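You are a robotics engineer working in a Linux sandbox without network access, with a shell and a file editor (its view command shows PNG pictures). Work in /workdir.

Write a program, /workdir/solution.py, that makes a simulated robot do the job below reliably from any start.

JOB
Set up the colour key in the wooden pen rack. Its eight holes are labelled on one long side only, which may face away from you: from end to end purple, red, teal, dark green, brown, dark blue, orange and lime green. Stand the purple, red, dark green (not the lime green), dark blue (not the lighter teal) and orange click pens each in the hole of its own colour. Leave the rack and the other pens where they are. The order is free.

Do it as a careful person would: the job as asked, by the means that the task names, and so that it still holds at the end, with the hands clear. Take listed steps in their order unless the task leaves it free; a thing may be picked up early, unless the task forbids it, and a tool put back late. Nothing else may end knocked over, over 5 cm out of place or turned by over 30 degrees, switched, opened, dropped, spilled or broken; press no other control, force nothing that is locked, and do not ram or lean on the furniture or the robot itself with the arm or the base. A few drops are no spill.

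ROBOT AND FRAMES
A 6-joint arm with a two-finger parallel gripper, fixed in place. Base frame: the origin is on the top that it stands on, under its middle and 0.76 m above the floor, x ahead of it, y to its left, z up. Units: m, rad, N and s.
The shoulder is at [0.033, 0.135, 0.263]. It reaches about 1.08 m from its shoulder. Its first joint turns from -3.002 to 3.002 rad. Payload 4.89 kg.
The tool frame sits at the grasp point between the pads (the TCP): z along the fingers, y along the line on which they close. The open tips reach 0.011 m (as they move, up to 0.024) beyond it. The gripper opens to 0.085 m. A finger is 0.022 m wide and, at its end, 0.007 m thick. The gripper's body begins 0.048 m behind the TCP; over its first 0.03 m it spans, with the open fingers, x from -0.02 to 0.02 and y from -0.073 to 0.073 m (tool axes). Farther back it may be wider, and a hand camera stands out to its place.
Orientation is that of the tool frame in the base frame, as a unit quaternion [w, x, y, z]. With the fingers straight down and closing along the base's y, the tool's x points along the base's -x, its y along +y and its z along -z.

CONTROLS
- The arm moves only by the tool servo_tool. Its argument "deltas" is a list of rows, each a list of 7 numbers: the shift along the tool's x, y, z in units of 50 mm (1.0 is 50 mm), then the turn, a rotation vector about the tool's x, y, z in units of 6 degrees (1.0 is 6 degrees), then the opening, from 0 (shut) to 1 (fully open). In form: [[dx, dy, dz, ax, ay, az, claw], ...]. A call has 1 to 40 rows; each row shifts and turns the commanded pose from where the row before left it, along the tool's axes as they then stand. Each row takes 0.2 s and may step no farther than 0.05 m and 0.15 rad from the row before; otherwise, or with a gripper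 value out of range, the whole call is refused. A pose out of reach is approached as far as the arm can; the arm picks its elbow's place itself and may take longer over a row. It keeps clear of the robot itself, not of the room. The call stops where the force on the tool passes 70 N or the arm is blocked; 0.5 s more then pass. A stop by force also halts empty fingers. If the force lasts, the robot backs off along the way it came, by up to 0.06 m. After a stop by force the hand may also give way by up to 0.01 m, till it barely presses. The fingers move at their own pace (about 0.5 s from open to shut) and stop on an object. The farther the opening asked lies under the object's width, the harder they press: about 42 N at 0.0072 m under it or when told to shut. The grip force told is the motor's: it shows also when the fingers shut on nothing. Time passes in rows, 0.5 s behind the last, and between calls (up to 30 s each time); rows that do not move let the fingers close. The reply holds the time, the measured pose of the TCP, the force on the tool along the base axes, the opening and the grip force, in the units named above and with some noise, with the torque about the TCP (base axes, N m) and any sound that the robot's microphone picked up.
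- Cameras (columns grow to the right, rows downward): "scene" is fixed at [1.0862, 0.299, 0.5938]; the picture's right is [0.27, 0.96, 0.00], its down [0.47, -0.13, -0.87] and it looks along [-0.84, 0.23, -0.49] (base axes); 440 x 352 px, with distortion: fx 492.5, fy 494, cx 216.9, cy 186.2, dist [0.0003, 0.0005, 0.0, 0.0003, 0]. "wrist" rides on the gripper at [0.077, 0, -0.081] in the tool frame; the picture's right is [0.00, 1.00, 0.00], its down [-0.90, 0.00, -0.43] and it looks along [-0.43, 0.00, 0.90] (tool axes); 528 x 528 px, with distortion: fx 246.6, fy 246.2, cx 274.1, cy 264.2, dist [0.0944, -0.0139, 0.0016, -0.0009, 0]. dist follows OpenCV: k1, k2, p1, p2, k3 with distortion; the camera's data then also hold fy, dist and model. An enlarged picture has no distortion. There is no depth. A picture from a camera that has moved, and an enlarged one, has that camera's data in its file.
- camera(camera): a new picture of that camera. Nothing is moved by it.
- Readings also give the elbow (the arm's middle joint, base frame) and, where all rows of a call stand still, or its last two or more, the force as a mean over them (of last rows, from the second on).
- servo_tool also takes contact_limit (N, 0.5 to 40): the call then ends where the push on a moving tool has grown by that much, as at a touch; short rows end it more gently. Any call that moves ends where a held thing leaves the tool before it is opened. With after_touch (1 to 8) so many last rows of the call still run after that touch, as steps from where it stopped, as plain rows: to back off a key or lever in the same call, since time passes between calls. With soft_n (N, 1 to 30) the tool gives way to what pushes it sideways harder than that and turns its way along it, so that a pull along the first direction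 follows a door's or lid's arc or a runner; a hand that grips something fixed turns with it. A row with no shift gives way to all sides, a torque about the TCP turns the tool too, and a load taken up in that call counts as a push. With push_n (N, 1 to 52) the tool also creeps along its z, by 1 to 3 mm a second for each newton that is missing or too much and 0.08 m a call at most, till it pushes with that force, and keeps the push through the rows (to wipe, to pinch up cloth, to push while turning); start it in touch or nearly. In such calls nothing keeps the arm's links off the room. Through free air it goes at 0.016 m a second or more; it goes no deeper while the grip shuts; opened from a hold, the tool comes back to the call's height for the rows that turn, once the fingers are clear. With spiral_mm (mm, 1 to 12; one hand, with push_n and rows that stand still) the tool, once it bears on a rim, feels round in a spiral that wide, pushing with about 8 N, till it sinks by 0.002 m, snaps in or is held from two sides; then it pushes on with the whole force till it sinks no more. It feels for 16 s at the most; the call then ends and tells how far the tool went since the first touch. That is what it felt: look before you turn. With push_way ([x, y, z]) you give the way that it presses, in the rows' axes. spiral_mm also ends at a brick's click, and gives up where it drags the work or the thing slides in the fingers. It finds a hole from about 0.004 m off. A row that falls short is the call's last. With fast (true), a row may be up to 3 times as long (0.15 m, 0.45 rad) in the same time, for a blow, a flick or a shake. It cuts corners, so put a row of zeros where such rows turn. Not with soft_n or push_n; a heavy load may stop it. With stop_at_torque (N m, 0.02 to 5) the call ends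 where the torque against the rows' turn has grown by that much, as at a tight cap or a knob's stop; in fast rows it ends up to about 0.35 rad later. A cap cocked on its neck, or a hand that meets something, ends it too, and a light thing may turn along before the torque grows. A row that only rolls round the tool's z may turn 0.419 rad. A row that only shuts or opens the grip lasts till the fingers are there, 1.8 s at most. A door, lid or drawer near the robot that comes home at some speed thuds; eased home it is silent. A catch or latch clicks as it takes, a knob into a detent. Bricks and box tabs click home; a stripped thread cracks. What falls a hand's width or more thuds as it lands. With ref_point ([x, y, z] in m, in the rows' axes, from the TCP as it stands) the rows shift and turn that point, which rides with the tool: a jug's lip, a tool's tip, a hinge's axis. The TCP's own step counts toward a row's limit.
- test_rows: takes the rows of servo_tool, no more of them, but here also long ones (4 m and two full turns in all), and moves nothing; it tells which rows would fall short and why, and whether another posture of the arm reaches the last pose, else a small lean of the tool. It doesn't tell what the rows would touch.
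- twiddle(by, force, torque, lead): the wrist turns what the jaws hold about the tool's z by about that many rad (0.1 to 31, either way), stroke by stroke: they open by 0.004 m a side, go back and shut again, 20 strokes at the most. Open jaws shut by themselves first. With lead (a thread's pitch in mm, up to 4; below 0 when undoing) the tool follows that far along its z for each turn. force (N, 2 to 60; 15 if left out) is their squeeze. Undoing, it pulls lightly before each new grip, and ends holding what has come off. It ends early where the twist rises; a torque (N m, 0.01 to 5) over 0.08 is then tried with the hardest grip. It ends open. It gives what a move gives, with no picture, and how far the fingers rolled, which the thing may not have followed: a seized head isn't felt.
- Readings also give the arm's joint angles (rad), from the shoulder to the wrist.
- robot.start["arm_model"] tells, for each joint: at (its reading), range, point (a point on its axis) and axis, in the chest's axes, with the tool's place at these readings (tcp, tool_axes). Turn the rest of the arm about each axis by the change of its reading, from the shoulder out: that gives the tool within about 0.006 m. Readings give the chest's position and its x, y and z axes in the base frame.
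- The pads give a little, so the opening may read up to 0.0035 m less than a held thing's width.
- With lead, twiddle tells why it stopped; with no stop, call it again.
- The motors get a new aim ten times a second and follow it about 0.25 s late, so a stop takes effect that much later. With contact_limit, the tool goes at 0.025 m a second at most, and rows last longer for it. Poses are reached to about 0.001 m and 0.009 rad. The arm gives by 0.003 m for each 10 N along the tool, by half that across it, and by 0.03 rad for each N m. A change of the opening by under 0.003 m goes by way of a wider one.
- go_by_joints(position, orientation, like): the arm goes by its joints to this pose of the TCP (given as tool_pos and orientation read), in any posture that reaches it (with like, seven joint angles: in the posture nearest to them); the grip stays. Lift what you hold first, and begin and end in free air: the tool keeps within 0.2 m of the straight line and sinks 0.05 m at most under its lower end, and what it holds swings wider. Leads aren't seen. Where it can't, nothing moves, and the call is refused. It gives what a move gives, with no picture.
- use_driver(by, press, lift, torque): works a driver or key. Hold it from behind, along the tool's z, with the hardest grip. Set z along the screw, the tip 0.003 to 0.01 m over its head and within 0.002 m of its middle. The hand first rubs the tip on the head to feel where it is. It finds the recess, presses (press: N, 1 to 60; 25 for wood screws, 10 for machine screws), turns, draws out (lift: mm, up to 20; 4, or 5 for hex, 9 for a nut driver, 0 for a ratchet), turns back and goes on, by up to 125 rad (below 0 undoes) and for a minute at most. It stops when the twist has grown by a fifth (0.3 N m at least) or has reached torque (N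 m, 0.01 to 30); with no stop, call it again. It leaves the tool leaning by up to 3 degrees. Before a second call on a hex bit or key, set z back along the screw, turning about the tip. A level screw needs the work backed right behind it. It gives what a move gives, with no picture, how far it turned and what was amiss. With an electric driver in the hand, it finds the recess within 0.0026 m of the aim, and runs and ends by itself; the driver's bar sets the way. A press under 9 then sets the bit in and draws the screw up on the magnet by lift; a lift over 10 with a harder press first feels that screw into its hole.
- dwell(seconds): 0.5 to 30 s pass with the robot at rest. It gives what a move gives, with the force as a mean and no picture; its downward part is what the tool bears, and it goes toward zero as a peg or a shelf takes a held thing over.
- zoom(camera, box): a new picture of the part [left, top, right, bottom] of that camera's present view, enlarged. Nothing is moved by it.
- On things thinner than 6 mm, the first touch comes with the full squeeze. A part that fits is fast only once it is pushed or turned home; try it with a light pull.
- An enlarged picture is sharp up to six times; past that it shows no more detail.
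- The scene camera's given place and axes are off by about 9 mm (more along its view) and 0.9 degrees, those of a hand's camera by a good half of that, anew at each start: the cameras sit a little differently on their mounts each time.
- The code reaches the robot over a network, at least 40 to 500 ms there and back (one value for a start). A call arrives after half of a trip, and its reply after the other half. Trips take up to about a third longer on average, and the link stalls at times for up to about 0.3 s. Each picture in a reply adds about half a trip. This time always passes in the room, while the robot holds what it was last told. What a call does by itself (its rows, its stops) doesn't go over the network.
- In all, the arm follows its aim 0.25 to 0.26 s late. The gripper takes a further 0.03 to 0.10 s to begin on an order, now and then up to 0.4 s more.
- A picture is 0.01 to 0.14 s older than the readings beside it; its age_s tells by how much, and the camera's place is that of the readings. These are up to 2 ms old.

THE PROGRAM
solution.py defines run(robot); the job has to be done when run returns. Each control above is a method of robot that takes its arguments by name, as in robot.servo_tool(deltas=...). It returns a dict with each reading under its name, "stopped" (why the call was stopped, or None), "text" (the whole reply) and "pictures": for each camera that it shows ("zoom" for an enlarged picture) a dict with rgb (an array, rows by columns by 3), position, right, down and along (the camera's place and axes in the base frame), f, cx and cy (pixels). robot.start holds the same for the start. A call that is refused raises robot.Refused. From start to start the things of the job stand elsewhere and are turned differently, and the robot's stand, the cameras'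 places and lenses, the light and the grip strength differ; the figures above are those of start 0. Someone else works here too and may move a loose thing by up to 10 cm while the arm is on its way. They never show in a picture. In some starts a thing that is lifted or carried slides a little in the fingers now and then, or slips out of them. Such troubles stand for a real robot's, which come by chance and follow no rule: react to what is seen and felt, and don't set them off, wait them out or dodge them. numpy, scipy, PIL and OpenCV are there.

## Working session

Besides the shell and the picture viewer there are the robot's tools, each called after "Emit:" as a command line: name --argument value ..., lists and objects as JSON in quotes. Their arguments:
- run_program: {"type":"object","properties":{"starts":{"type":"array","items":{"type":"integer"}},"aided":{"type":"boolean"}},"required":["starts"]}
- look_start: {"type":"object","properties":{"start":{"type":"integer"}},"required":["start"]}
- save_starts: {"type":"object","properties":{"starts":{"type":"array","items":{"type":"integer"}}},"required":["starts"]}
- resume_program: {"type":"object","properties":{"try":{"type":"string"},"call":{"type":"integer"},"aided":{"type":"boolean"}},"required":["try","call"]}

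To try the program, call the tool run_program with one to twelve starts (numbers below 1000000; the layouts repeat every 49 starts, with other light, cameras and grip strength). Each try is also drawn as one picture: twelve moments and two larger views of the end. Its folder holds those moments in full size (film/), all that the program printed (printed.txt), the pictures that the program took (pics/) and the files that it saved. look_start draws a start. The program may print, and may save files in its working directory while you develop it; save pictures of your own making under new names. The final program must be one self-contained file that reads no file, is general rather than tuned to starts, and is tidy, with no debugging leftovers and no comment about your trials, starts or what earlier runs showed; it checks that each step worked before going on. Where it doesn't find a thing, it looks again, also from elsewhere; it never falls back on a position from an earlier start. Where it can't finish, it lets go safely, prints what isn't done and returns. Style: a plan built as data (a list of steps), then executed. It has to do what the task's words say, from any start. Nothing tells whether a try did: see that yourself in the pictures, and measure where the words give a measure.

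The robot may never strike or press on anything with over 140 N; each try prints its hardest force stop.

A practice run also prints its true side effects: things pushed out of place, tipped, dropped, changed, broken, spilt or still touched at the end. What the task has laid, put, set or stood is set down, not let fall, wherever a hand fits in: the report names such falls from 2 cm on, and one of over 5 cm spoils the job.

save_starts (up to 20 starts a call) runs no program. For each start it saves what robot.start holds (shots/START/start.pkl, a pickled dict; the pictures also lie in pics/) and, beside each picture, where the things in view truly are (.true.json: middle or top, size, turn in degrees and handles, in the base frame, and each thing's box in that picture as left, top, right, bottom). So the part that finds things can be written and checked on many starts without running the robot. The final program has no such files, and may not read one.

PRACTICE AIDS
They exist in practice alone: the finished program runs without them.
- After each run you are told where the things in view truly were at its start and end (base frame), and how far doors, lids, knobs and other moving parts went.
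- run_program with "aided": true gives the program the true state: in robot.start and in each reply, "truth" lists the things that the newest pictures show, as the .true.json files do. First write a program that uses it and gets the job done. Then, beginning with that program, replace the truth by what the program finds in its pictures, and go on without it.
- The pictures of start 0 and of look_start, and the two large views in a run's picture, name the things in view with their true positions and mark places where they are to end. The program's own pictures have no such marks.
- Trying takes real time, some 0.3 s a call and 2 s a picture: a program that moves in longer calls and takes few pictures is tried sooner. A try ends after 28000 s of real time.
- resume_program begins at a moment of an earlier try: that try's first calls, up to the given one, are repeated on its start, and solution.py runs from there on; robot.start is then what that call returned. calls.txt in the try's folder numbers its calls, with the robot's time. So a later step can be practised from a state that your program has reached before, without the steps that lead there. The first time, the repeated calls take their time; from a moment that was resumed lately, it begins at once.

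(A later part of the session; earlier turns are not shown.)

```bash
cd /workdir; cat dev/p2a_view.py dev/p2b_find.py
```

```text
# ---------------------------------------------------------------- pictures

class View:
    """An undistorted picture and where it was taken from; `axes` has the columns right, down and along."""

    def __init__(self, picture, place, axes, tool=None):
        self.picture, self.place, self.axes, self.tool = picture, place, axes, tool
        self.rgb = np.asarray(picture["rgb"], np.float32)
        self.grey = self.rgb.mean(2) + 1
        self.hsv = cv2.cvtColor(blur(self.rgb, 0.7), cv2.COLOR_RGB2HSV)
        self.f, self.centre = picture["f"], np.array([picture["cx"], picture["cy"]])
        self.unhidden = np.ones(self.grey.shape, np.uint8)

    @classmethod
    def as_given(cls, picture, tool=None):
        return cls(picture, np.array(picture["position"]),
                   np.column_stack([picture[key] for key in ("right", "down", "along")]), tool)

    def project(self, points):
        local = (points - self.place) @ self.axes
        return local[..., :2] / np.maximum(local[..., 2:], 1e-4) * self.f + self.centre

    def rays(self, pixels):
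        return unit(np.c_[(pixels - self.centre) / self.f, np.ones(len(pixels))]) @ self.axes.T

    def shows(self, points):
        pixels = self.project(points)
        return np.all((pixels >= 0) & (pixels <= np.subtract(self.rgb.shape[1::-1], 1)), axis=-1)

    def sample(self, image, points):
        """The image's values where the points show, and zero outside of it."""
        pixels = self.project(points).astype(np.float32)
        values = cv2.remap(image, pixels.reshape(-1, pixels.shape[-2], 2), None, cv2.INTER_LINEAR)
        return values.reshape(pixels.shape[:-1] + image.shape[2:])

    def hide(self, points):
        """Marks the pixels that a body with this outline covers."""
        cv2.fillConvexPoly(self.unhidden, cv2.convexHull(self.project(points).astype(np.int32)), 0)

    def footprint(self, z, cell, farthest=1.0):
        """A level grid of points, rows along x, that covers the picture within the arm's surroundings."""
        rows, columns = self.rgb.shape[:2]
        rays = self.rays(np.array([[0, 0], [columns, 0], [0, rows], [columns, rows]]))
        corners = self.place + rays * (z - self.place[2]) / np.minimum(rays[:, 2:], -0.1)
        return grid(np.clip(corners.min(0), -farthest, farthest - 0.2), np.clip(corners.max(0), 0.2 - farthest, farthest), z, cell)


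def grid(low, high, z, cell):
    x, y = np.meshgrid(np.arange(low[0], high[0], cell), np.arange(low[1], high[1], cell), indexing="ij")
    return np.stack([x, y, np.full_like(x, z)], axis=-1)


def blur(image, sigma):
    return cv2.GaussianBlur(image, (0, 0), sigma)


def common_marks(views):
    """Marks on the desk that two views share: the views' numbers and the marks' rays in each."""
    sift, found = cv2.SIFT_create(2500, contrastThreshold=0.02), []
    for view in views:
        cell = view.place[2] / view.f
        plane = view.footprint(0.0, cell)
        shade = np.log(view.grey + 10)
        flat = view.sample(np.clip(128 + 300 * (shade - blur(shade, 12)), 0, 255), plane).astype(np.uint8)
        marks, looks = sift.detectAndCompute(flat, cv2.erode(view.shows(plane).astype(np.uint8), np.ones((15, 15))))
        if len(marks) < 2:
            raise Trouble("a picture shows no marks to calibrate on")
        cells = np.array([mark.pt[::-1] for mark in marks]) - 0.25
        found.append((plane[0, 0] + np.c_[cells * cell, np.zeros(len(cells))], looks))
    numbers, rays = [], []
    for i, j in itertools.combinations(range(len(views)), 2):
        for best, second in cv2.BFMatcher().knnMatch(found[i][1], found[j][1], k=2):
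            a, b = found[i][0][best.queryIdx], found[j][0][best.trainIdx]
            if best.distance < 0.75 * second.distance and np.linalg.norm(a - b) < 0.05:
                numbers.append((i, j))
                rays.append((unit(a - views[i].place) @ views[i].axes, unit(b - views[j].place) @ views[j].axes))
    return np.array(numbers), np.array(rays)


class Mount(namedtuple("Mount", "shift twist offset")):
    """What the hand camera's given pose is off by: a shift and a twist in its own axes, and an offset in
    the base frame between the camera's readings and the tool's."""

    def view(self, picture, tool, opening):
        given = View.as_given(picture)
        view = View(picture, given.place + given.axes @ self.shift - self.offset, given.axes @ turn(self.twist), tool)
        for side in (-1, 1):
            view.hide(tool.to_base(finger_outline(opening) * [1, side, 1]))
        return view


def calibrate(views):
    """The mount for which views, taken as given from several sides, agree on the marks of the desk top."""
    numbers, rays = common_marks(views)
    if len(numbers) < 100:
        raise Trouble("too few marks to calibrate on")
    places, axes = np.array([v.place for v in views])[numbers], np.array([v.axes for v in views])[numbers]

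    def misses(x, chosen):
        origins = places[chosen] + axes[chosen] @ x[:3]
        ways = np.einsum("mkij,mkj->mki", axes[chosen], rays[chosen] @ turn(x[3:]).T)
        hits = origins - ways * origins[..., 2:] / ways[..., 2:]
        return (hits[:, 0, :2] - hits[:, 1, :2]).ravel()

    x, chosen = np.zeros(6), np.ones(len(numbers), bool)
    for scale in (0.005, 0.001, 0.0003):
        x = least_squares(misses, x, loss="cauchy", f_scale=scale, x_scale=0.01, gtol=1e-14, args=(chosen,)).x
        chosen = np.linalg.norm(misses(x, slice(None)).reshape(-1, 2), axis=1) < 3 * scale
        if chosen.sum() < 60:
            raise Trouble("the views disagree on the desk top")
    terms = np.vstack([np.c_[v.tool.axes, np.eye(3)[:, :2]] for v in views])
    offset = np.linalg.lstsq(terms, np.concatenate([v.place - v.tool.p for v in views]), rcond=None)[0][3:]
    return Mount(x[:3], x[3:], np.r_[offset, 0.0])


# ---------------------------------------------------------------- finding things

def ramp(x, low, high):
    return np.clip((x - low) / (high - low), 0, 1)


def colour_map(view, colour):
    """How much each pixel is of this colour, from 0 to 1."""
    hue, saturation, value = cv2.split(view.hsv)
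    middle, spread = HUES[colour]
    off = np.abs((hue - middle + 180) % 360 - 180)
    return ramp(off, spread, spread / 2) * ramp(saturation, 0.25, 0.5) * ramp(value, 8, 20)


def rubber_map(view):
    """How much each pixel looks like a pen's dark grey rubber sleeve."""
    _, saturation, value = cv2.split(view.hsv)
    return ramp(saturation * value / (value + 10), 0.42, 0.25) * ramp(value, 135, 100) * view.unhidden


def climb(score, start, spans, rounds=9, count=250):
    """The values near `start` with the highest score, and that score; `score` rates many rows at once."""
    chance = np.random.default_rng(0)
    best, spans = np.array(start, float), np.array(spans)
    for _ in range(rounds):
        rows = np.vstack([best, best + chance.uniform(-1, 1, (count, len(best))) * spans])
        scores = score(rows)
        best, spans = rows[scores.argmax()], spans * 0.65
    return best, scores.max()


def patch(along, across):
    return np.array(list(itertools.product(along, across))) / 1000


class PenFinder:
    """Rates and finds poses of the pen of one colour in one view."""

    BARREL, REAR, SLEEVE = np.arange(-22, 25, 4), np.arange(-64, -25, 5), np.arange(28, 51, 3)

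    def __init__(self, view, colour):
        self.view = view
        tint = colour_map(view, colour)
        chroma = view.hsv[..., 1] * view.hsv[..., 2]
        self.maps = np.dstack([tint, tint * chroma, rubber_map(view), np.ones_like(tint)]).astype(np.float32)

    def _reader(self, middles, ways):
        """A function that gives the maps' means over a patch (mm along, mm across) of each pen pose."""
        sides = unit(np.cross(ways, self.view.place - middles))
        fronts = np.cross(sides, ways)

        def read(along, across):
            s, t = patch(along, across).T
            bulge = np.sqrt(np.maximum(PEN_RADIUS ** 2 - t ** 2, 0))
            points = middles[:, None] + np.c_[s, t, bulge] @ np.stack([ways, sides, fronts], axis=1)
            return self.view.sample(self.maps, points).mean(1).T
        return read

    def _barrel(self, read, along):
        tint, strength = read(along, (-3, 0, 3))[:2]
        beside = np.sort([read(along, (t,))[1] for t in (-7.5, 7.5)], axis=0)
        return tint * ramp(1 - (0.3 * beside[0] + 0.7 * beside[1]) / (strength + 1), 0.1, 0.55)

    def likeness(self, middles, ways):
        """From 0 to 1: is there a coloured barrel of a pen's width, with a sleeve ahead of it?"""
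        read = self._reader(middles, ways)
        beside = np.minimum(read(self.SLEEVE, (-8,))[2], read(self.SLEEVE, (8,))[2])
        shown = read((-22, 52), (-9, 9))[3] > 0.99
        return shown * self._barrel(read, self.BARREL) * read(self.SLEEVE, (-3, 0, 3))[2] * (1 - 0.6 * beside)

    def sharpness(self, middles, ways):
        """Greatest where the pen's sides and the rim between barrel and sleeve lie on those in the picture."""
        read = self._reader(middles, ways)
        inside, outside, steps = (-4.6, -3.8, -3, 3, 3.8, 4.6), (-7, -6.2, -5.4, 5.4, 6.2, 7), np.array([0.4, 1.2, 2.5])
        level = read(self.BARREL, (-3, 0, 3))[1].max() + 1
        sides = [read(part, inside) - read(part, outside) for part in (self.BARREL, self.REAR, self.SLEEVE)]
        rim = read(1000 * SLEEVE_START - steps, (-2, 0, 2)) - read(1000 * SLEEVE_START + steps, (-2, 0, 2))
        return (sides[0][1] + 0.5 * sides[1][1] + rim[1]) / level + sides[2][2]

    def refine(self, pen, barrel_only=False):
        """The lying pen, shifted and turned a little to fit the picture; None if it is not there."""
        def poses(rows):
            yaws = yaw_of(pen.way) + rows[:, 2]
            ways = unit(np.c_[np.cos(yaws), np.sin(yaws), np.full(len(rows), np.tan(np.arcsin(pen.way[2])))])
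            return pen.point(SLEEVE_START) + rows * [1, 1, 0] - SLEEVE_START * ways, ways

        def rating(rows):
            return self._barrel(self._reader(*poses(rows)), self.BARREL) if barrel_only else self.likeness(*poses(rows))

        row, _ = climb(rating, [0, 0, 0], [0.004, 0.004, 6 * DEG], rounds=3)
        row, _ = climb(lambda rows: self.sharpness(*poses(rows)), row, [0.004, 0.004, 3 * DEG])
        (middle,), (way,) = poses(row[None])
        self.last = rating(row[None])[0] #DBG
        return Pen(middle, way) if rating(row[None])[0] > 0.4 else None

    def lying(self):
        """The pen, taken to lie on the desk top, anywhere in the picture; None if it does not show."""
        plane = self.view.footprint(PEN_RADIUS, 0.002)
        tint, strength, rubber, _ = cv2.split(blur(self.view.sample(self.maps, plane), 2))
        around = blur(strength, 8)
        ways, middles = np.array([heading(yaw * DEG) for yaw in range(0, 360, 5)]), []
        for s, promise in ((SLEEVE_START, tint * rubber * strength / (around + 5)), (0.0, strength - 1.3 * around)):
            middles += [point - s * ways for point in plane.reshape(-1, 3)[np.argsort(-promise, axis=None)[:300]]]
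        ways, middles = np.tile(ways, (len(middles), 1)), np.vstack(middles)
        scores = np.concatenate([self.likeness(*part) for part in zip(np.split(middles, 4), np.split(ways, 4))])
        self.last = scores.max() #DBG
        return self.refine(Pen(middles[scores.argmax()], ways[scores.argmax()])) if scores.max() > 0.25 else None

    def in_hand(self, held):
        """The held pen in the tool frame, after any slide along itself or swing between the pads, told
        from the two ends of its sleeve; None if it does not show."""
        view, tool, cell = self.view, self.view.tool, 0.0001
        pivot = (PINCH_POINT - held.middle) @ held.way

        def slipped(slide, swing):
            way = turn([0, swing, 0]) @ held.way
            return Pen(held.point(pivot) + (slide - pivot) * way, way)

        def ridge(pen, s):
            """Points along the side of a held pen that faces the camera."""
            radius = np.interp(s, (SLEEVE_START, SLEEVE_END), (PEN_RADIUS, CONE_RADIUS))
            return tool.to_base(pen.point(s) + np.outer(radius, np.cross([0, 1, 0], pen.way)))

        def sides(profile, length):
            """The profile's means over this length behind and ahead of each place."""
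            count = round(length / cell)
            mean = ndimage.uniform_filter1d(profile, count)
            return np.roll(mean, count // 2), np.roll(mean, -count // 2)

        def steepest(profile, near):
            slope = ndimage.gaussian_filter1d(profile, 4, order=1)
            return np.where(np.abs(places - places[near]) < 0.0012, slope, -np.inf).argmax()

        places = np.arange(-0.02, 0.11, cell)
        line = ridge(held, places)
        strip = line[:, None] + np.outer(np.linspace(-0.002, 0.002, 9), tool.axes[:, 1])
        (tint, _, rubber, _), rgb = view.sample(self.maps, strip).mean(1).T, view.sample(view.rgb, strip).mean(1)
        rim_score = sides(tint, 0.006)[0] * sides(rubber, 0.003)[1] * sides(rubber, 0.02)[1] * (1 - sides(tint, 0.02)[1])
        self.last = rim_score.max() #DBG
        if rim_score.max() < 0.3:
            return None
        rim = steepest(-np.ptp(rgb, axis=1), rim_score.argmax())
        beyond = places - places[rim]
        sleeve = np.median(rgb[(beyond > 0.003) & (beyond < 0.02)], axis=0)
        unlike = ramp((rgb - sleeve).max(1) / (sleeve.mean() + 15), 0.1, 0.35)
        end = steepest(rgb.max(1), np.argmax((beyond > 0.015) & (ndimage.uniform_filter1d(unlike, 30) > 0.5)))
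        seen = view.project(line[[rim, end]])[:, 1]

        def misses(slip):
            return view.project(ridge(slipped(*slip), np.array([SLEEVE_START, SLEEVE_END])))[:, 1] - seen

        slide, swing = least_squares(misses, [0, 0], bounds=([-0.06, -0.6], [0.06, 0.6]), x_scale=[0.001, 0.01]).x
        self.fine = slide, swing #DBG
        return slipped(slide, swing if abs(swing) > 2 * DEG else 0.0)

    def stands_in(self, mouth):
        """Whether the pen's barrel rises straight out of this hole."""
        def score(rows):
            ways = unit(np.c_[rows[:, :2] * -1, np.full(len(rows), RACK_FLOOR - RACK_TOP)])
            return self._barrel(self._reader(mouth + np.c_[rows[:, 2:], np.zeros(len(rows))], ways), np.arange(-36, -3, 3))

        leans, shifts = np.linspace(-0.005, 0.005, 5), np.linspace(-0.003, 0.003, 5)
        self.last = score(np.array(list(itertools.product(leans, leans, shifts, shifts)))).max() #DBG
        return score(np.array(list(itertools.product(leans, leans, shifts, shifts)))).max() > 0.5


def triangulate(sightings):
    """A pen's pose in space from pairs of a camera's place and the pose that it seemed to lie at."""
    places = np.array([place for place, _ in sightings])
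    rays = unit(np.array([pen.point(SLEEVE_START) - place for place, pen in sightings]))
    across = unit(np.cross(rays, [pen.way for _, pen in sightings]))
    normals = np.vstack([across, 0.1 * np.cross(across, rays), 0.02 * UP])
    through = np.vstack([places, places, PEN_RADIUS * UP])
    rim = np.linalg.lstsq(normals, (normals * through).sum(1), rcond=None)[0]
    way = np.linalg.svd(np.vstack([across, 0.02 * UP]))[2][-1]
    way = way * np.sign(way @ sightings[0][1].way)
    pen = Pen(rim - SLEEVE_START * way, way)
    return pen if pen.point(ALONG_PEN)[:, 2].max() > PEN_RADIUS + 0.003 else pen.flat()


def hole_contrasts(view, rows, margins):
    """For rack poses (x, y, yaw): how much darker it is inside each hole's four edges than outside."""
    normals = np.array([[1, 0], [-1, 0], [0, 1], [0, -1]])
    local = np.array([[[[[x, 0] + n * (HOLE_HALF + side * m) + n[::-1] * t for m in margins for t in (-0.003, 0, 0.003)]
                        for n in normals] for x in HOLE_X] for side in (1, -1)])
    flat = (local[..., 0] + 1j * local[..., 1]).ravel() * np.exp(1j * rows[:, 2:]) + rows[:, :1] + 1j * rows[:, 1:2]
    points = np.stack([flat.real, flat.imag, np.full(flat.shape, RACK_TOP)], axis=-1)
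    outside, inside = np.moveaxis(view.sample(view.grey, points).reshape(len(rows), *local.shape[:-1]), 1, 0)
    return (np.tanh(4 * (outside - inside) / (outside + inside + 10)) * (np.minimum(inside, outside) > 0)).mean(-1)


def hole_likeness(view, rack):
    """For each hole, the contrast at its two weaker edges."""
    return np.sort(hole_contrasts(view, np.array([rack]), [0.002, 0.004])[0], axis=1)[:, :2].mean(1)


def refine_rack(view, rack, span=0.005):
    """The rack's pose fitted to its holes in the picture; None if they are not there."""
    def score(margins):
        return lambda rows: hole_contrasts(view, rows, margins).mean((1, 2))

    row, _ = climb(score([0.0015, 0.004]), rack, [span, span, 3 * DEG], rounds=4)
    row, _ = climb(score([0.0003, 0.0008, 0.0016]), row, [0.002, 0.002, DEG], rounds=7)
    rack = Rack(*row)
    shown = view.shows(np.array([rack.mouth(colour) for colour in LABELS]))
    return rack if np.sum(hole_likeness(view, rack)[shown] > 0.2) >= max(3, 0.5 * shown.sum()) else None


def count_off(view, rack):
    """Of this pose and those that are some whole holes off, the one whose holes and ends all fit."""
    def fit(pose):
        ends = [[(end * (RACK_HALF_LENGTH + step), y, RACK_TOP) for end in (-1, 1) for y in (-0.013, 0, 0.013)]
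                for step in (-0.004, 0.004)]
        inside, outside = view.sample(view.grey, pose.to_base(ends))
        ends_fit = np.tanh(4 * (inside - outside) / (inside + outside + 10)) * (np.minimum(inside, outside) > 0)
        return hole_likeness(view, pose).sum() + 3 * ends_fit.mean() + 2 * max(
            label_match(view, pose), label_match(view, pose.reversed()))

    return max((Rack(*rack.to_base([x - HOLE_X[3], 0, 0])[:2], rack.yaw) for x in HOLE_X[:7]), key=fit)


def find_rack(view):
    """The rack, anywhere in the picture and either way round; None if it does not show."""
    cell = 0.003
    plane = view.footprint(RACK_TOP, cell)
    flat = view.sample(np.log(blur(view.grey, 0.7) + 20), plane)
    flat[~view.shows(plane)] = np.median(flat[flat > 0])
    flat = np.tanh(4 * (flat - blur(flat, 4)))
    around = grid([-40 * cell] * 2, [40.5 * cell] * 2, 0.0, cell)
    guesses = []
    for yaw in np.arange(0, 180, 3) * DEG:
        x, y, _ = np.abs(Rack(0, 0, yaw).to_rack(around)).transpose(2, 0, 1)
        top = (x < RACK_HALF_LENGTH) & (y < RACK_HALF_WIDTH - cell)
        holes = (np.abs(x[..., None] - HOLE_X).min(-1) < HOLE_HALF) & (y < HOLE_HALF)
        match = cv2.filter2D(flat, -1, (top / top.sum() - holes / holes.sum()).astype(np.float32))
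        guesses.append((match.max(), Rack(*plane.reshape(-1, 3)[match.argmax(), :2], yaw)))
    rack = refine_rack(view, max(guesses)[1])
    return rack and refine_rack(view, count_off(view, rack), span=0.002)


def label_match(view, rack):
    """The share of the labels in view, on the side that faces the camera, that have the expected colour."""
    side = np.sign(rack.to_rack(view.place)[1]) * RACK_HALF_WIDTH
    matches = []
    for colour, x in zip(LABELS, HOLE_X):
        spots = rack.to_base([(x + dx, side, LABEL_Z + dz) for dx in (-0.006, 0, 0.006) for dz in (-0.001, 0.001)])
        if colour not in ("brown", "orange") and view.shows(spots).all():
            matches.append(view.sample(colour_map(view, colour), spots).mean() > 0.4)
    return np.mean(matches) if matches else 0.0


def relief(views, plane):
    """Compares the views level by level. Gives the points that stand above the desk top, and for each
    point of the plane whether the desk top itself shows there."""
    heights = np.arange(0, 0.061, 0.003)
    shades = [np.log(view.rgb + 15) for view in views]
    shown = [ndimage.binary_erosion(view.shows(plane) & view.shows(plane + heights[-1] / 2 * UP), iterations=7)
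             for view in views]
    agreements = []
    for z in heights:
        flats = [blur(view.sample(shade, plane + z * UP), 0.7) for view, shade in zip(views, shades)]
        flats = [flat - blur(flat, 2.5) for flat in flats]
        powers = [blur((flat * flat).sum(-1), 2.5) + 1e-4 for flat in flats]
        total, pairs = 0.0, 1e-6
        for i, j in itertools.combinations(range(len(views)), 2):
            both = shown[i] & shown[j] & (np.linalg.norm(views[i].place - views[j].place) > 0.05)
            total = total + both * 2 * blur((flats[i] * flats[j]).sum(-1), 2.5) / (powers[i] + powers[j])
            pairs = pairs + both
        agreements.append(total / pairs)
    height, agreement = ndimage.median_filter(heights[np.argmax(agreements, axis=0)], 11), np.max(agreements, axis=0)
    raised = ndimage.binary_closing((height > 0.004) & (agreement > 0.5), iterations=2)
    return (plane + height[..., None] * UP)[ndimage.binary_erosion(raised, iterations=4)], (height == 0) & (agreement > 0.3)
```

```bash
cd /workdir; cat dev/p3_desk.py
```

```text
# ---------------------------------------------------------------- the desk and the room on it

@dataclass
class Desk:
    """What is known of the things on the desk."""

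    arm: Arm
    rack: Rack = None
    lying: dict = field(default_factory=dict)    # the pens on the desk top, by colour
    standing: set = field(default_factory=set)   # the colours that stand in the rack
    clutter: cKDTree = None                      # points on all other things
    spots: np.ndarray = None                     # points amid bare desk top

    def distance(self, points, but=None):
        """Each point's distance from the nearest thing other than the pen named `but`."""
        nearest = self.rack.distance(points)
        for colour, pen in self.lying.items():
            if colour != but:
                nearest = np.minimum(nearest, pen.distance(points))
        for colour in self.standing - {but}:
            upright = Pen(at_height(self.rack.mouth(colour), RACK_FLOOR + PEN_HALF + PEN_RADIUS), -UP)
            lean = 0.002 + 0.07 * np.clip(points[..., 2] - RACK_TOP, 0, 0.09)
            nearest = np.minimum(nearest, upright.distance(points) - lean)
        if self.clutter is not None:
            nearest = np.minimum(nearest, self.clutter.query(points, distance_upper_bound=0.08)[0] - 0.002)
        return nearest

    def room(self, poses, opening, but=None, held=None):
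        """The least gap that the arm, the hand and a pen held in it leave at any of the poses. The
        fingertips alone may come down to the desk top."""
        outline = hand_outline(opening, self.arm.camera)
        fingertip = outline[:, 2] > -0.02
        if held is not None:
            outline = np.vstack([outline, held.point(ALONG_PEN)])
            fingertip = np.r_[fingertip, np.zeros(len(ALONG_PEN), bool)]
        points = np.array([pose.to_base(outline) for pose in poses])
        spine = np.array([self.arm.linkage.spine(pose) for pose in poses])
        return min(self.distance(points, but).min(), points[:, ~fingertip, 2].min(),
                   min(self.distance(spine, but).min(), spine[..., 2].min()) - LINK_RADIUS)

    def tangled(self, colour):
        """Whether the pen, seen from above, overlaps something else."""
        return self.distance(self.lying[colour].flat().point(ALONG_PEN), colour).min() < 0.003

    def crossing(self, colour):
        """The pens that cross this one, each with its height over it."""
        heights = {other: pen.height_over(self.lying[colour]) for other, pen in self.lying.items() if other != colour}
        return {other: height for other, height in heights.items() if height is not None}

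    def at_the_end(self, colour, pen):
        """The desk as it will be with this pen lying and all the other wanted ones in the rack."""
        lying = {other: self.lying[other] for other in self.lying.keys() - WANTED}
        return replace(self, lying={**lying, colour: pen}, standing=set(WANTED))


def grasp_pose(pen, s, tilt, roll, twist):
    """The pose with the fingertips down beside the pen, their lowest edge at its place s."""
    rise = np.arcsin(pen.way[2]) * np.cos(twist * DEG)
    pose = Pose(np.zeros(3), yaw_of(pen.way) + twist * DEG, tilt * DEG + rise, roll * DEG)
    depth = (PEN_RADIUS - (PICK_OPEN / 2 + FINGER_THICK) * abs(np.sin(pose.roll))) / np.cos(pose.roll)
    down = turn(heading(pose.yaw) * pose.roll) @ -UP
    return pose.placing([-np.sign(tilt) * FINGER_HALF, 0, FINGER_END], pen.point(s) + depth * down)


def ranked(*choices):
    """All combinations of the keys of some {value: cost} tables, the cheapest first."""
    return sorted(itertools.product(*choices), key=lambda keys: sum(c[k] for c, k in zip(choices, keys)))


# Place on the pen (m), then tilt, roll and twist (degrees), each with its cost. Standing grasps leave the
# pen's front free for the hole; shifting grasps only serve to lay it somewhere handier.
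STANDING_GRASPS = ranked({-0.018: 0, -0.012: 1, -0.024: 1, -0.007: 3, -0.034: 4, -0.045: 5},
                         {30: 0, 22: 1.2, 40: 2.2}, {0: 0, 5: 2.5, -5: 2.5}, {0: 0, 5: 1.5, -5: 1.5, 10: 3, -10: 3, 14: 6, -14: 6})
SHIFTING_GRASPS = ranked({0.0: 0, 0.015: 0.5, -0.013: 0.6, 0.04: 2, -0.03: 3, -0.05: 4, -0.062: 7},
                         {0: 0, 15: 1, 30: 2, 45: 3}, {0: 0, 6: 2, -6: 2, 11: 5, -11: 5, 15: 9, -15: 9},
                         {0: 0, 10: 1.5, -10: 1.5, 180: 3})


def choose_grasp(desk, colour, grasps, gap=0.003):
    """The first of the grasps that is in reach, leaves this gap all the way down and does not swing the
    pen against anything as the fingers shut; or None."""
    pen = desk.lying[colour]

    def swings_clear(s, twist):
        way = turn(wrap(2 * twist * DEG) / 2 * UP) @ pen.way
        gaps = [desk.distance(pen.point(s) + np.outer(ALONG_PEN - s, w), colour).min() for w in (pen.way, way)]
        return gaps[1] > min(gaps[0], PEN_RADIUS) - 0.001

    for s, tilt, roll, twist in grasps:
        pose = grasp_pose(pen, s, tilt, roll, twist)
        way_down = (pose.shifted(UP * z) for z in (0, 0.01, 0.025, 0.05, 0.08, 0.11))
        if (desk.arm.reaches(pose) and desk.arm.reaches(pose.raised_to(LOOK_Z)) and swings_clear(s, twist)
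                and all(desk.room([p], PICK_OPEN, colour) >= gap for p in way_down)):
            return s, tilt, roll, twist
    return None


def any_grasp(desk, colour, preferred=STANDING_GRASPS):
    """One of the preferred grasps if any fits, else a shifting grasp, else None."""
    return (choose_grasp(desk, colour, preferred) or choose_grasp(desk, colour, SHIFTING_GRASPS, 0.002)
            or choose_grasp(desk, colour, SHIFTING_GRASPS, -0.001))


def laying_pose(desk, colour, held):
    """A pose that lays the held pen on bare desk top, where a standing grasp fits; or None."""
    here, options = desk.arm.pose, []
    for change in np.arange(-180, 180, 30) * DEG:
        level = Pose(np.zeros(3), here.yaw + change, np.arctan(held.way[2] / held.way[0]))
        outlines = desk.spots[:, None] + np.outer(ALONG_PEN, level.axes @ held.way)
        merits = (np.minimum(desk.distance(outlines).min(1), 0.05)
                  - 0.03 * np.linalg.norm(desk.spots - here.p, axis=1) - 0.002 * abs(change))
        options += [(merits[i], level.placing(held.middle, desk.spots[i])) for i in np.argsort(-merits)[:25]]
    for _, pose in sorted(options, key=lambda option: -option[0]):
        if desk.room([pose, pose.shifted(0.04 * UP)], PICK_OPEN) > 0.008 and desk.arm.reaches(pose):
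            if choose_grasp(desk.at_the_end(colour, held.to_base(pose)), colour, STANDING_GRASPS[:1], 0.008):
                return pose
    return None


def upright_pose(held, back, tip):
    """The pose that holds the pen tip down at `tip`, with the wrist lying toward the yaw `back`."""
    return Pose(np.zeros(3), back, np.arctan2(-held.way[0], held.way[2])).placing(held.point(PEN_HALF), tip)
```

```bash
cd /workdir; cat dev/p4_job.py; cat dev/spy.py
```

```text
# ---------------------------------------------------------------- the steps

# Parts of the hand camera's picture, as shares of its size: left, top, right, bottom.
AHEAD_LEFT, AHEAD, AHEAD_RIGHT = (0, 0, 0.55, 0.55), (0.225, 0, 0.775, 0.55), (0.45, 0, 1, 0.55)
BELOW, FINGERS, PEN_TIP = (0.25, 0.25, 0.75, 0.75), (0.08, 0.05, 0.92, 0.89), (0.18, 0.02, 0.82, 0.66)

# Places for the hand camera: along the rack, in front of it and height (m), then turn and tilt (degrees).
OVER_DESK = [(0.03, 0.14, 0.46, 0, 8), (0.24, 0.14, 0.40, -80, 8), (-0.16, 0.16, 0.40, 80, 8)]
OVER_RACK, BEHIND_RACK = (0, 0, 0.30, 0, 8), (0, -0.12, 0.30, 180, 12)
BEFORE_RACK = [(0, 0.16, 0.29, 0, 38), (0, 0.24, 0.19, 180, -55), (0.07, 0.22, 0.19, 200, -55), (-0.07, 0.22, 0.19, 160, -55)]


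class Job:
    """The steps of the job. Each raises Trouble unless it has seen or felt that it worked."""

    def __init__(self, robot):
        self.robot, self.arm = robot, Arm(robot)
        self.desk = Desk(self.arm)
        self.mount = Mount(np.zeros(3), np.zeros(3), np.zeros(3))
        self.front = None    # the yaw that the rack's open side faces
        self.back = None     # the yaw that the wrist lies toward while a pen goes in
        self.grasp = None    # the grasp for the pen at hand
        self.held = None     # the held pen in the tool frame
        self.colour = None   # its colour

    # Looking and getting about.

    def look(self, part):
        rows, columns = np.shape(self.robot.start["pictures"]["wrist"]["rgb"])[:2]
        box = [round(share * size) for share, size in zip(part, (columns, rows, columns, rows))]
        picture = self.robot.zoom(camera="wrist", box=box)["pictures"]["zoom"]
        return self.mount.view(picture, self.arm.pose, self.arm.opening)

    def look_from(self, places, parts=(AHEAD,)):
        """Goes to each of these camera places that is in reach, and yields the views from it."""
        for along, ahead, height, swivel, tilt in places:
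            place = self.desk.rack._replace(yaw=self.front).to_base([ahead, along, height])
            pose = Pose(np.zeros(3), self.front + np.pi + swivel * DEG, tilt * DEG).placing(self.arm.camera, place)
            if self.arm.reaches(pose):
                self.travel(pose)
                self.open_wide()
                yield from map(self.look, parts)

    def open_wide(self):
        if self.arm.opening < FULL_OPEN - 0.005:
            self.arm.grip(FULL_OPEN)

    def travel(self, goal):
        """Goes straight up, across with the fingers down at the least height that leaves room, and down."""
        arm = self.arm
        for z in np.arange(0.08, 0.36, 0.03):
            first, last = arm.pose.raised_to(z), goal.raised_to(z)
            stops = [first, arm.linkage.eased(first), arm.linkage.eased(last), last]
            path = arm.route(*stops)
            across = [pose for pose in path or [] if pose.p[2] > z - 0.001]
            if across and self.desk.room(across, round(arm.opening, 2), held=self.held) > 0.02:
                return arm.move(*stops, goal)
        raise Trouble("there is no free way for the hand")

    def note_pens(self, view):
        for colour in HUES.keys() - self.desk.standing:
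            pen = PenFinder(view, colour).lying()
            if pen:
                self.desk.lying[colour] = pen

    def check_hold(self):
        if not 0.006 < self.arm.opening < 0.0145:
            raise Trouble("the fingers do not hold the pen")

    def over_hole(self, colour, up, away=0.0):
        """The pose with the held pen's tip so far above its hole's mouth and back from it."""
        return upright_pose(self.held, self.back, self.desk.rack.mouth(colour) + up * UP + away * heading(self.back))

    def look_past_tip(self, colour):
        """Measures anew how the pen sits in the fingers and where its hole is."""
        self.check_hold()
        view, known = self.look(PEN_TIP), self.desk.rack
        held = PenFinder(view, colour).in_hand(self.held)
        if held is None:
            raise Trouble("the pen does not show in the fingers")
        self.held = held
        rack = refine_rack(view, known)
        gap = count_off(view, rack).gap(known) if rack else np.inf
        if gap > 0.008 and label_match(view, known) < 0.7:
            raise Trouble("the rack is not where it was")
        if 0.003 < gap <= 0.008:
            self.desk.rack = rack

    # Steps that get to know the desk.

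    def spot_rack(self):
        """Finds the rack roughly: in the scene camera's picture, or else from a ring of places round the base."""
        scene = View.as_given(self.robot.start["pictures"]["scene"])
        rack = find_rack(scene)
        for bearing in np.array([0, 30, 60, 0, -30, -60]) * DEG:
            pose = Pose(0.6 * heading(bearing) + 0.38 * UP, bearing + np.pi)
            if rack is None and self.arm.route(pose):
                self.arm.move(pose)
                views = [View.as_given(self.robot.camera(camera="scene")["pictures"]["scene"]), self.look((0, 0, 1, 1))]
                rack = next(filter(None, map(find_rack, views)), None)
        if rack is None:
            raise Trouble("the rack does not show")
        self.desk.rack = rack
        self.front = rack.yaw + np.sign(rack.to_rack(scene.place)[1]) * np.pi / 2

    def survey(self):
        """Calibrates the hand camera, measures the rack, reads its labels and maps the pens and all else."""
        desk = self.desk
        views = [*self.look_from(OVER_DESK, (AHEAD_LEFT, AHEAD_RIGHT)), *self.look_from([BEFORE_RACK[0], OVER_RACK])]
        self.mount = calibrate([View.as_given(view.picture, view.tool) for view in views])
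        views = [self.mount.view(view.picture, view.tool, FULL_OPEN) for view in views]
        rack = next(filter(None, map(find_rack, views[::-1])), None)
        if rack is None:
            raise Trouble("the rack does not show from close by")
        self.front = rack.yaw + np.sign(wrap(self.front - rack.yaw)) * np.pi / 2
        desk.rack = rack
        desk.rack = self.read_labels(views)
        for view in views:
            self.note_pens(view)
        plane = grid(rack.to_base([0, 0, 0]) - 0.45, rack.to_base([0, 0, 0]) + 0.45, 0.0, 0.0015)
        raised, bare = relief(views, plane)
        desk.clutter = cKDTree(raised[desk.distance(raised * [1, 1, 0]) > 0.015])
        amid = ndimage.distance_transform_edt(ndimage.binary_closing(bare, iterations=15), 0.0015) > 0.05
        desk.spots = plane[::12, ::12][amid[::12, ::12]] + PEN_RADIUS * UP

    def read_labels(self, views):
        """The rack, turned the way round that its labels tell."""
        for view in itertools.chain(views[::-1], self.look_from([*BEFORE_RACK[1:], BEHIND_RACK])):
            for rack in (self.desk.rack, self.desk.rack.reversed()):
                if label_match(view, rack) > label_match(view, rack.reversed()) + 0.45:
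                    return rack
        raise Trouble("the rack's labels cannot be read")

    def inspect_rack(self):
        """Looks where the rack is now and which pens stand in their holes."""
        desk, seen, found = self.desk, set(), False
        for view in self.look_from(BEFORE_RACK):
            rack = find_rack(view) or refine_rack(view, desk.rack)
            if rack:
                rack = rack if np.cos(rack.yaw - desk.rack.yaw) > 0 else rack.reversed()
                if rack.gap(desk.rack) > 0.003:
                    self.front, desk.rack = self.front + wrap(rack.yaw - desk.rack.yaw), rack
                seen |= {colour for colour in WANTED if PenFinder(view, colour).stands_in(desk.rack.mouth(colour))}
                found = True
                if seen | desk.lying.keys() >= set(WANTED):
                    break
        if not found:
            raise Trouble("the rack does not show")
        missing, desk.standing = desk.standing - seen, seen
        if missing:
            raise Trouble("a pen is no longer in its hole")

    # Steps for one pen.

    def find_pen(self, colour):
        """Brings the hand over the pen, until the pen shows there just as expected, and chooses a grasp."""
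        desk, expected = self.desk, None
        for _ in range(5):
            views = self.look_from([*OVER_DESK, OVER_RACK], (AHEAD_LEFT, AHEAD, AHEAD_RIGHT))
            while colour not in desk.lying:
                view, expected = next(views, None), None
                if view is None:
                    raise Trouble("the pen does not show anywhere")
                self.note_pens(view)
            pen = desk.lying[colour]
            self.grasp = any_grasp(desk, colour)
            if self.grasp is None:
                raise Trouble("the hand cannot get at the pen")
            if expected and np.abs(pen.point(ALONG_PEN) - expected.point(ALONG_PEN)).max() < 0.01:
                return
            self.travel(grasp_pose(pen, *self.grasp).raised_to(LOOK_Z))
            self.open_wide()
            expected = desk.lying.pop(colour)
            self.note_pens(self.look(BELOW))
        raise Trouble("the pen does not stay in one place")

    def make_handy(self, colour):
        """Lays the pen elsewhere if it cannot be taken up for standing where it is."""
        if self.grasp not in STANDING_GRASPS:
            self.pick_up(colour)
            self.lay_down()
            self.find_pen(colour)
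        if self.grasp not in STANDING_GRASPS:
            raise Trouble("the pen still lies awkwardly")

    def pick_up(self, colour):
        arm, desk = self.arm, self.desk
        pose = grasp_pose(desk.lying[colour], *self.grasp)
        arm.grip(PICK_OPEN)
        arm.move(pose.raised_to(LOOK_Z), pose.shifted(0.035 * UP))
        arm.settle(pose.shifted(0.016 * UP))
        pen = PenFinder(self.look(FINGERS), colour).refine(desk.lying.pop(colour), self.grasp not in STANDING_GRASPS)
        if pen is None:
            raise Trouble("the pen is not between the fingers")
        desk.lying[colour] = pen
        pose = grasp_pose(pen, *self.grasp)
        arm.settle(pose.shifted(0.014 * UP))
        arm.feel(pose.shifted(-0.003 * UP))
        if arm.pose.p[2] > pose.p[2] + 0.004 and not desk.propped(colour):
            raise Trouble("the fingers meet something above the desk top")
        if pose.roll:
            arm.grip(0.014)
            arm.feel(arm.pose.shifted(-0.003 * UP))
        arm.grip(0.0)
        held = desk.lying.pop(colour).to_tool(arm.pose)
        if not 0.006 < arm.opening < 0.0145:
            arm.grip(PICK_OPEN)
            raise Trouble("the fingers did not shut on the pen")
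        self.held, self.colour = Pen(held.middle * [1, 0, 1], unit(held.way * [1, 0, 1])), colour

    def carry(self, colour):
        """Turns the pen tip down in front of the rack and brings it over its hole, from the roomiest side."""
        arm, desk = self.arm, self.desk

        def merit(back):
            tips = [desk.rack.mouth(colour) + up * UP + away * heading(back)
                    for up, away in ((RACK_FLOOR - RACK_TOP, 0), (-0.02, 0), (0.02, 0), (0.02, 0.02), (0.04, 0.14))]
            poses = [upright_pose(self.held, back, tip) for tip in tips]
            if not (arm.reaches(poses[0]) and arm.reaches(poses[-1])):
                return -np.inf
            return min(desk.room(poses, RELEASE_OPEN), 0.008) - 0.0005 * abs(back - self.front)

        self.back = max(self.front + np.arange(-40, 41, 10) * DEG, key=merit)
        self.travel(self.over_hole(colour, 0.04, 0.14))
        self.look_past_tip(colour)
        arm.move(self.over_hole(colour, 0.03, 0.05))
        self.look_past_tip(colour)
        arm.move(self.over_hole(colour, 0.03, 0.04), self.over_hole(colour, 0.025))

    def insert(self, colour):
        """Lowers the pen by feel until its tip rests on the hole's floor."""
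        arm = self.arm
        for away in (0, 0, 0.005, -0.005, 0.01, -0.01):
            arm.settle(self.over_hole(colour, 0.016))
            self.look_past_tip(colour)
            arm.settle(self.over_hole(colour, 0.01, away))
            touched = any(arm.feel(self.over_hole(colour, up, away)) for up in (0.004, -0.004, -0.014, -0.056))
            self.check_hold()
            if touched and self.held.to_base(arm.pose).point(PEN_HALF)[2] < RACK_FLOOR + 0.012:
                return
            arm.move(arm.pose.raised_to(self.over_hole(colour, 0.02).p[2]), step=0.015)
        raise Trouble("the pen does not go down its hole")

    def let_go(self, colour):
        arm, desk = self.arm, self.desk
        arm.grip(RELEASE_OPEN)
        self.held = None
        desk.standing.add(colour)
        arm.move(arm.pose.shifted(0.06 * heading(self.back) + 0.035 * UP), step=0.02)
        if not PenFinder(self.look(PEN_TIP), colour).stands_in(desk.rack.mouth(colour)):
            raise Trouble("the pen does not show in its hole")

    def lay_down(self):
        """Sets the held pen down on a free part of the desk top."""
        arm = self.arm
        self.check_hold()
        pose = laying_pose(self.desk, self.colour, self.held)
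        if pose is None:
            raise Trouble("there is no free place for the pen")
        self.travel(pose.shifted(0.03 * UP))
        arm.feel(pose.shifted(-0.005 * UP))
        self.check_hold()
        self.desk.lying[self.colour], self.held = self.held.to_base(pose), None
        arm.grip(0.016)

    def give_up(self):
        """Lowers a pen that is still held until it rests on something, lets go and lifts the hand away."""
        arm = self.arm
        if self.held is not None:
            arm.feel(arm.pose._replace(p=at_height(arm.pose.p, 0.0)))
            arm.grip(RELEASE_OPEN)
        arm.move(arm.pose.raised_to(LOOK_Z + 0.02))


# ---------------------------------------------------------------- the plan

Step = namedtuple("Step", "action arguments", defaults=((),))
PEN_STEPS = [Job.find_pen, Job.make_handy, Job.pick_up, Job.carry, Job.insert, Job.let_go]
MOST_PLANS, TRIES_PER_PEN = 24, 7


def pen_order(job, failures):
    """The pens still to do: first those that standing pens would hem in, last those that lying pens do."""
    desk = job.desk

    def rank(colour):
        if colour not in desk.lying or failures[colour] and desk.propped(colour):
            return 0
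        grasp = any_grasp(desk, colour)
        if grasp and not choose_grasp(desk.at_the_end(colour, desk.lying[colour]), colour, STANDING_GRASPS[:40]):
            return 1
        return 2 if grasp in STANDING_GRASPS[:40] else 3

    left = [colour for colour in WANTED[::-1] if colour not in desk.standing and failures[colour] < TRIES_PER_PEN]
    return sorted(left, key=lambda colour: (failures[colour] // 3, rank(colour)))


def make_plan(job, failures):
    """The steps that lead on from what is known now."""
    if job.desk.spots is None:
        return [Step(Job.spot_rack), Step(Job.survey)]
    plan = [Step(Job.lay_down)] if job.held is not None else []
    if failures:
        plan.append(Step(Job.inspect_rack))
    plan += [Step(action, (colour,)) for colour in pen_order(job, failures) for action in PEN_STEPS]
    return plan + [Step(Job.inspect_rack)]


def execute(job, plan, failures):
    """Carries out the steps up to the first that fails, and tells whether all of them worked."""
    for action, arguments in plan:
        try:
            if job.desk.standing.isdisjoint(arguments):
                action(job, *arguments)
        except (Trouble, job.robot.Refused) as trouble:
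            print(f"{action.__name__}({', '.join(arguments)}): {trouble}")
            failures.update(arguments or [action])
            if job.arm.opening < 0.006:
                job.held = None
            return False
    return True


def run(robot):
    job, failures = Job(robot), Counter()
    for _ in range(MOST_PLANS):
        plan = make_plan(job, failures)
        if execute(job, plan, failures) and plan[-1].action is Job.inspect_rack:
            break
    else:
        execute(job, [Step(Job.give_up)], failures)
    left = [colour for colour in WANTED if colour not in job.desk.standing]
    print(f"Not done: these pens are not in their holes: {', '.join(left)}." if left else "All five pens stand in their holes.")

import pickle, traceback
np.set_printoptions(precision=1,suppress=True,linewidth=160)
TN={'purple':'purple','red':'red','dark green':'green','dark blue':'blue','orange':'orange'}
_run=run; LOG=[]; JOB=[]; LAST={}; CUR=['','']
_look=Job.look; _init=Job.__init__; _tip=Job.look_past_tip
def look(self,part):
    rows, columns = np.shape(self.robot.start["pictures"]["wrist"]["rgb"])[:2]
    box = [round(share * size) for share, size in zip(part, (columns, rows, columns, rows))]
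    c=self.robot.zoom(camera="wrist", box=box); arm=self.arm
    LOG.append(dict(tag=' '.join(CUR),part=part,pic=c['pictures']['zoom'],truth=c.get('truth',[]),state={k:v for k,v in arm.state.items() if k not in('pictures','truth')},mount=tuple(self.mount),held=self.held and tuple(self.held),rack=self.desk.rack and tuple(self.desk.rack),lying={k:tuple(v) for k,v in self.desk.lying.items()},grasp=self.grasp))
    for t in c.get('truth',[]):
        if 'centre' not in t or 'button' in t['name'] or 'clip' in t['name']: continue
        n=t['name']; p=np.array(t['centre']); mine=self.held is not None and n==TN[self.colour]+' click pen'
        if mine: LAST.pop(n,None); continue
        if n in LAST and np.linalg.norm(p-LAST[n])>0.004: print('  ~moved',n,CUR,round(arm.state['time']),LAST[n]*1000,p*1000)
        LAST[n]=p
    return self.mount.view(c['pictures']['zoom'], arm.pose, arm.opening)
def tip(self,colour):
    h,r=self.held,self.desk.rack; _tip(self,colour)
    d=(self.held.point(PEN_HALF)-h.point(PEN_HALF))*1000
    T={t['name']:t for t in LOG[-1]['truth']}; e=np.zeros(3)
    if TN[colour]+' click pen' in T: e=(self.held.to_base(self.arm.pose).middle-T[TN[colour]+' click pen']['centre'])*1000
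    if np.linalg.norm(d)>2 or np.linalg.norm(e)>3: print('  ~slid',len(LOG)-1,CUR,d,round(np.cross(h.way,self.held.way)[1]/DEG,1),'err',e)
    if r is not self.desk.rack: print('  ~rack',len(LOG)-1,CUR,np.subtract(self.desk.rack,r)*1000)
_rd=Arm._read; SEEN=set()
def rd(self,reply):
    self.state=reply; _rd(self,reply)
    for l in reply['text'].split('\n'):
        if 'leant' in l or 'sound' in l or 'heard' in l: print('  ~~',CUR,round(reply['time']),l)
    if self.stopped and 'as was asked' not in self.stopped and self.stopped[17:40] not in SEEN: print('  ~~stop',CUR,self.stopped); SEEN.add(self.stopped[17:40])
Arm._read=rd
Job.look=look; Job.look_past_tip=tip
def execute(job, plan, failures, _e=execute):
    for step in plan:
        CUR[:]=[step.action.__name__,''.join(step.arguments)]
        if step.action is Job.make_handy and job.grasp!=STANDING_GRASPS[0]: print('  ~grasp',CUR[1],job.grasp)
        if not _e(job,[step],failures): print('  ~at',round(job.arm.state['time']),'pic',len(LOG)-1,job.arm.pose.p*1000,job.arm.opening); return False
    return True
def run(robot):
    try: _run(robot)
    except Exception: print(traceback.format_exc()[-900:])
    pickle.dump(LOG,open('log.pkl','wb'))
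```

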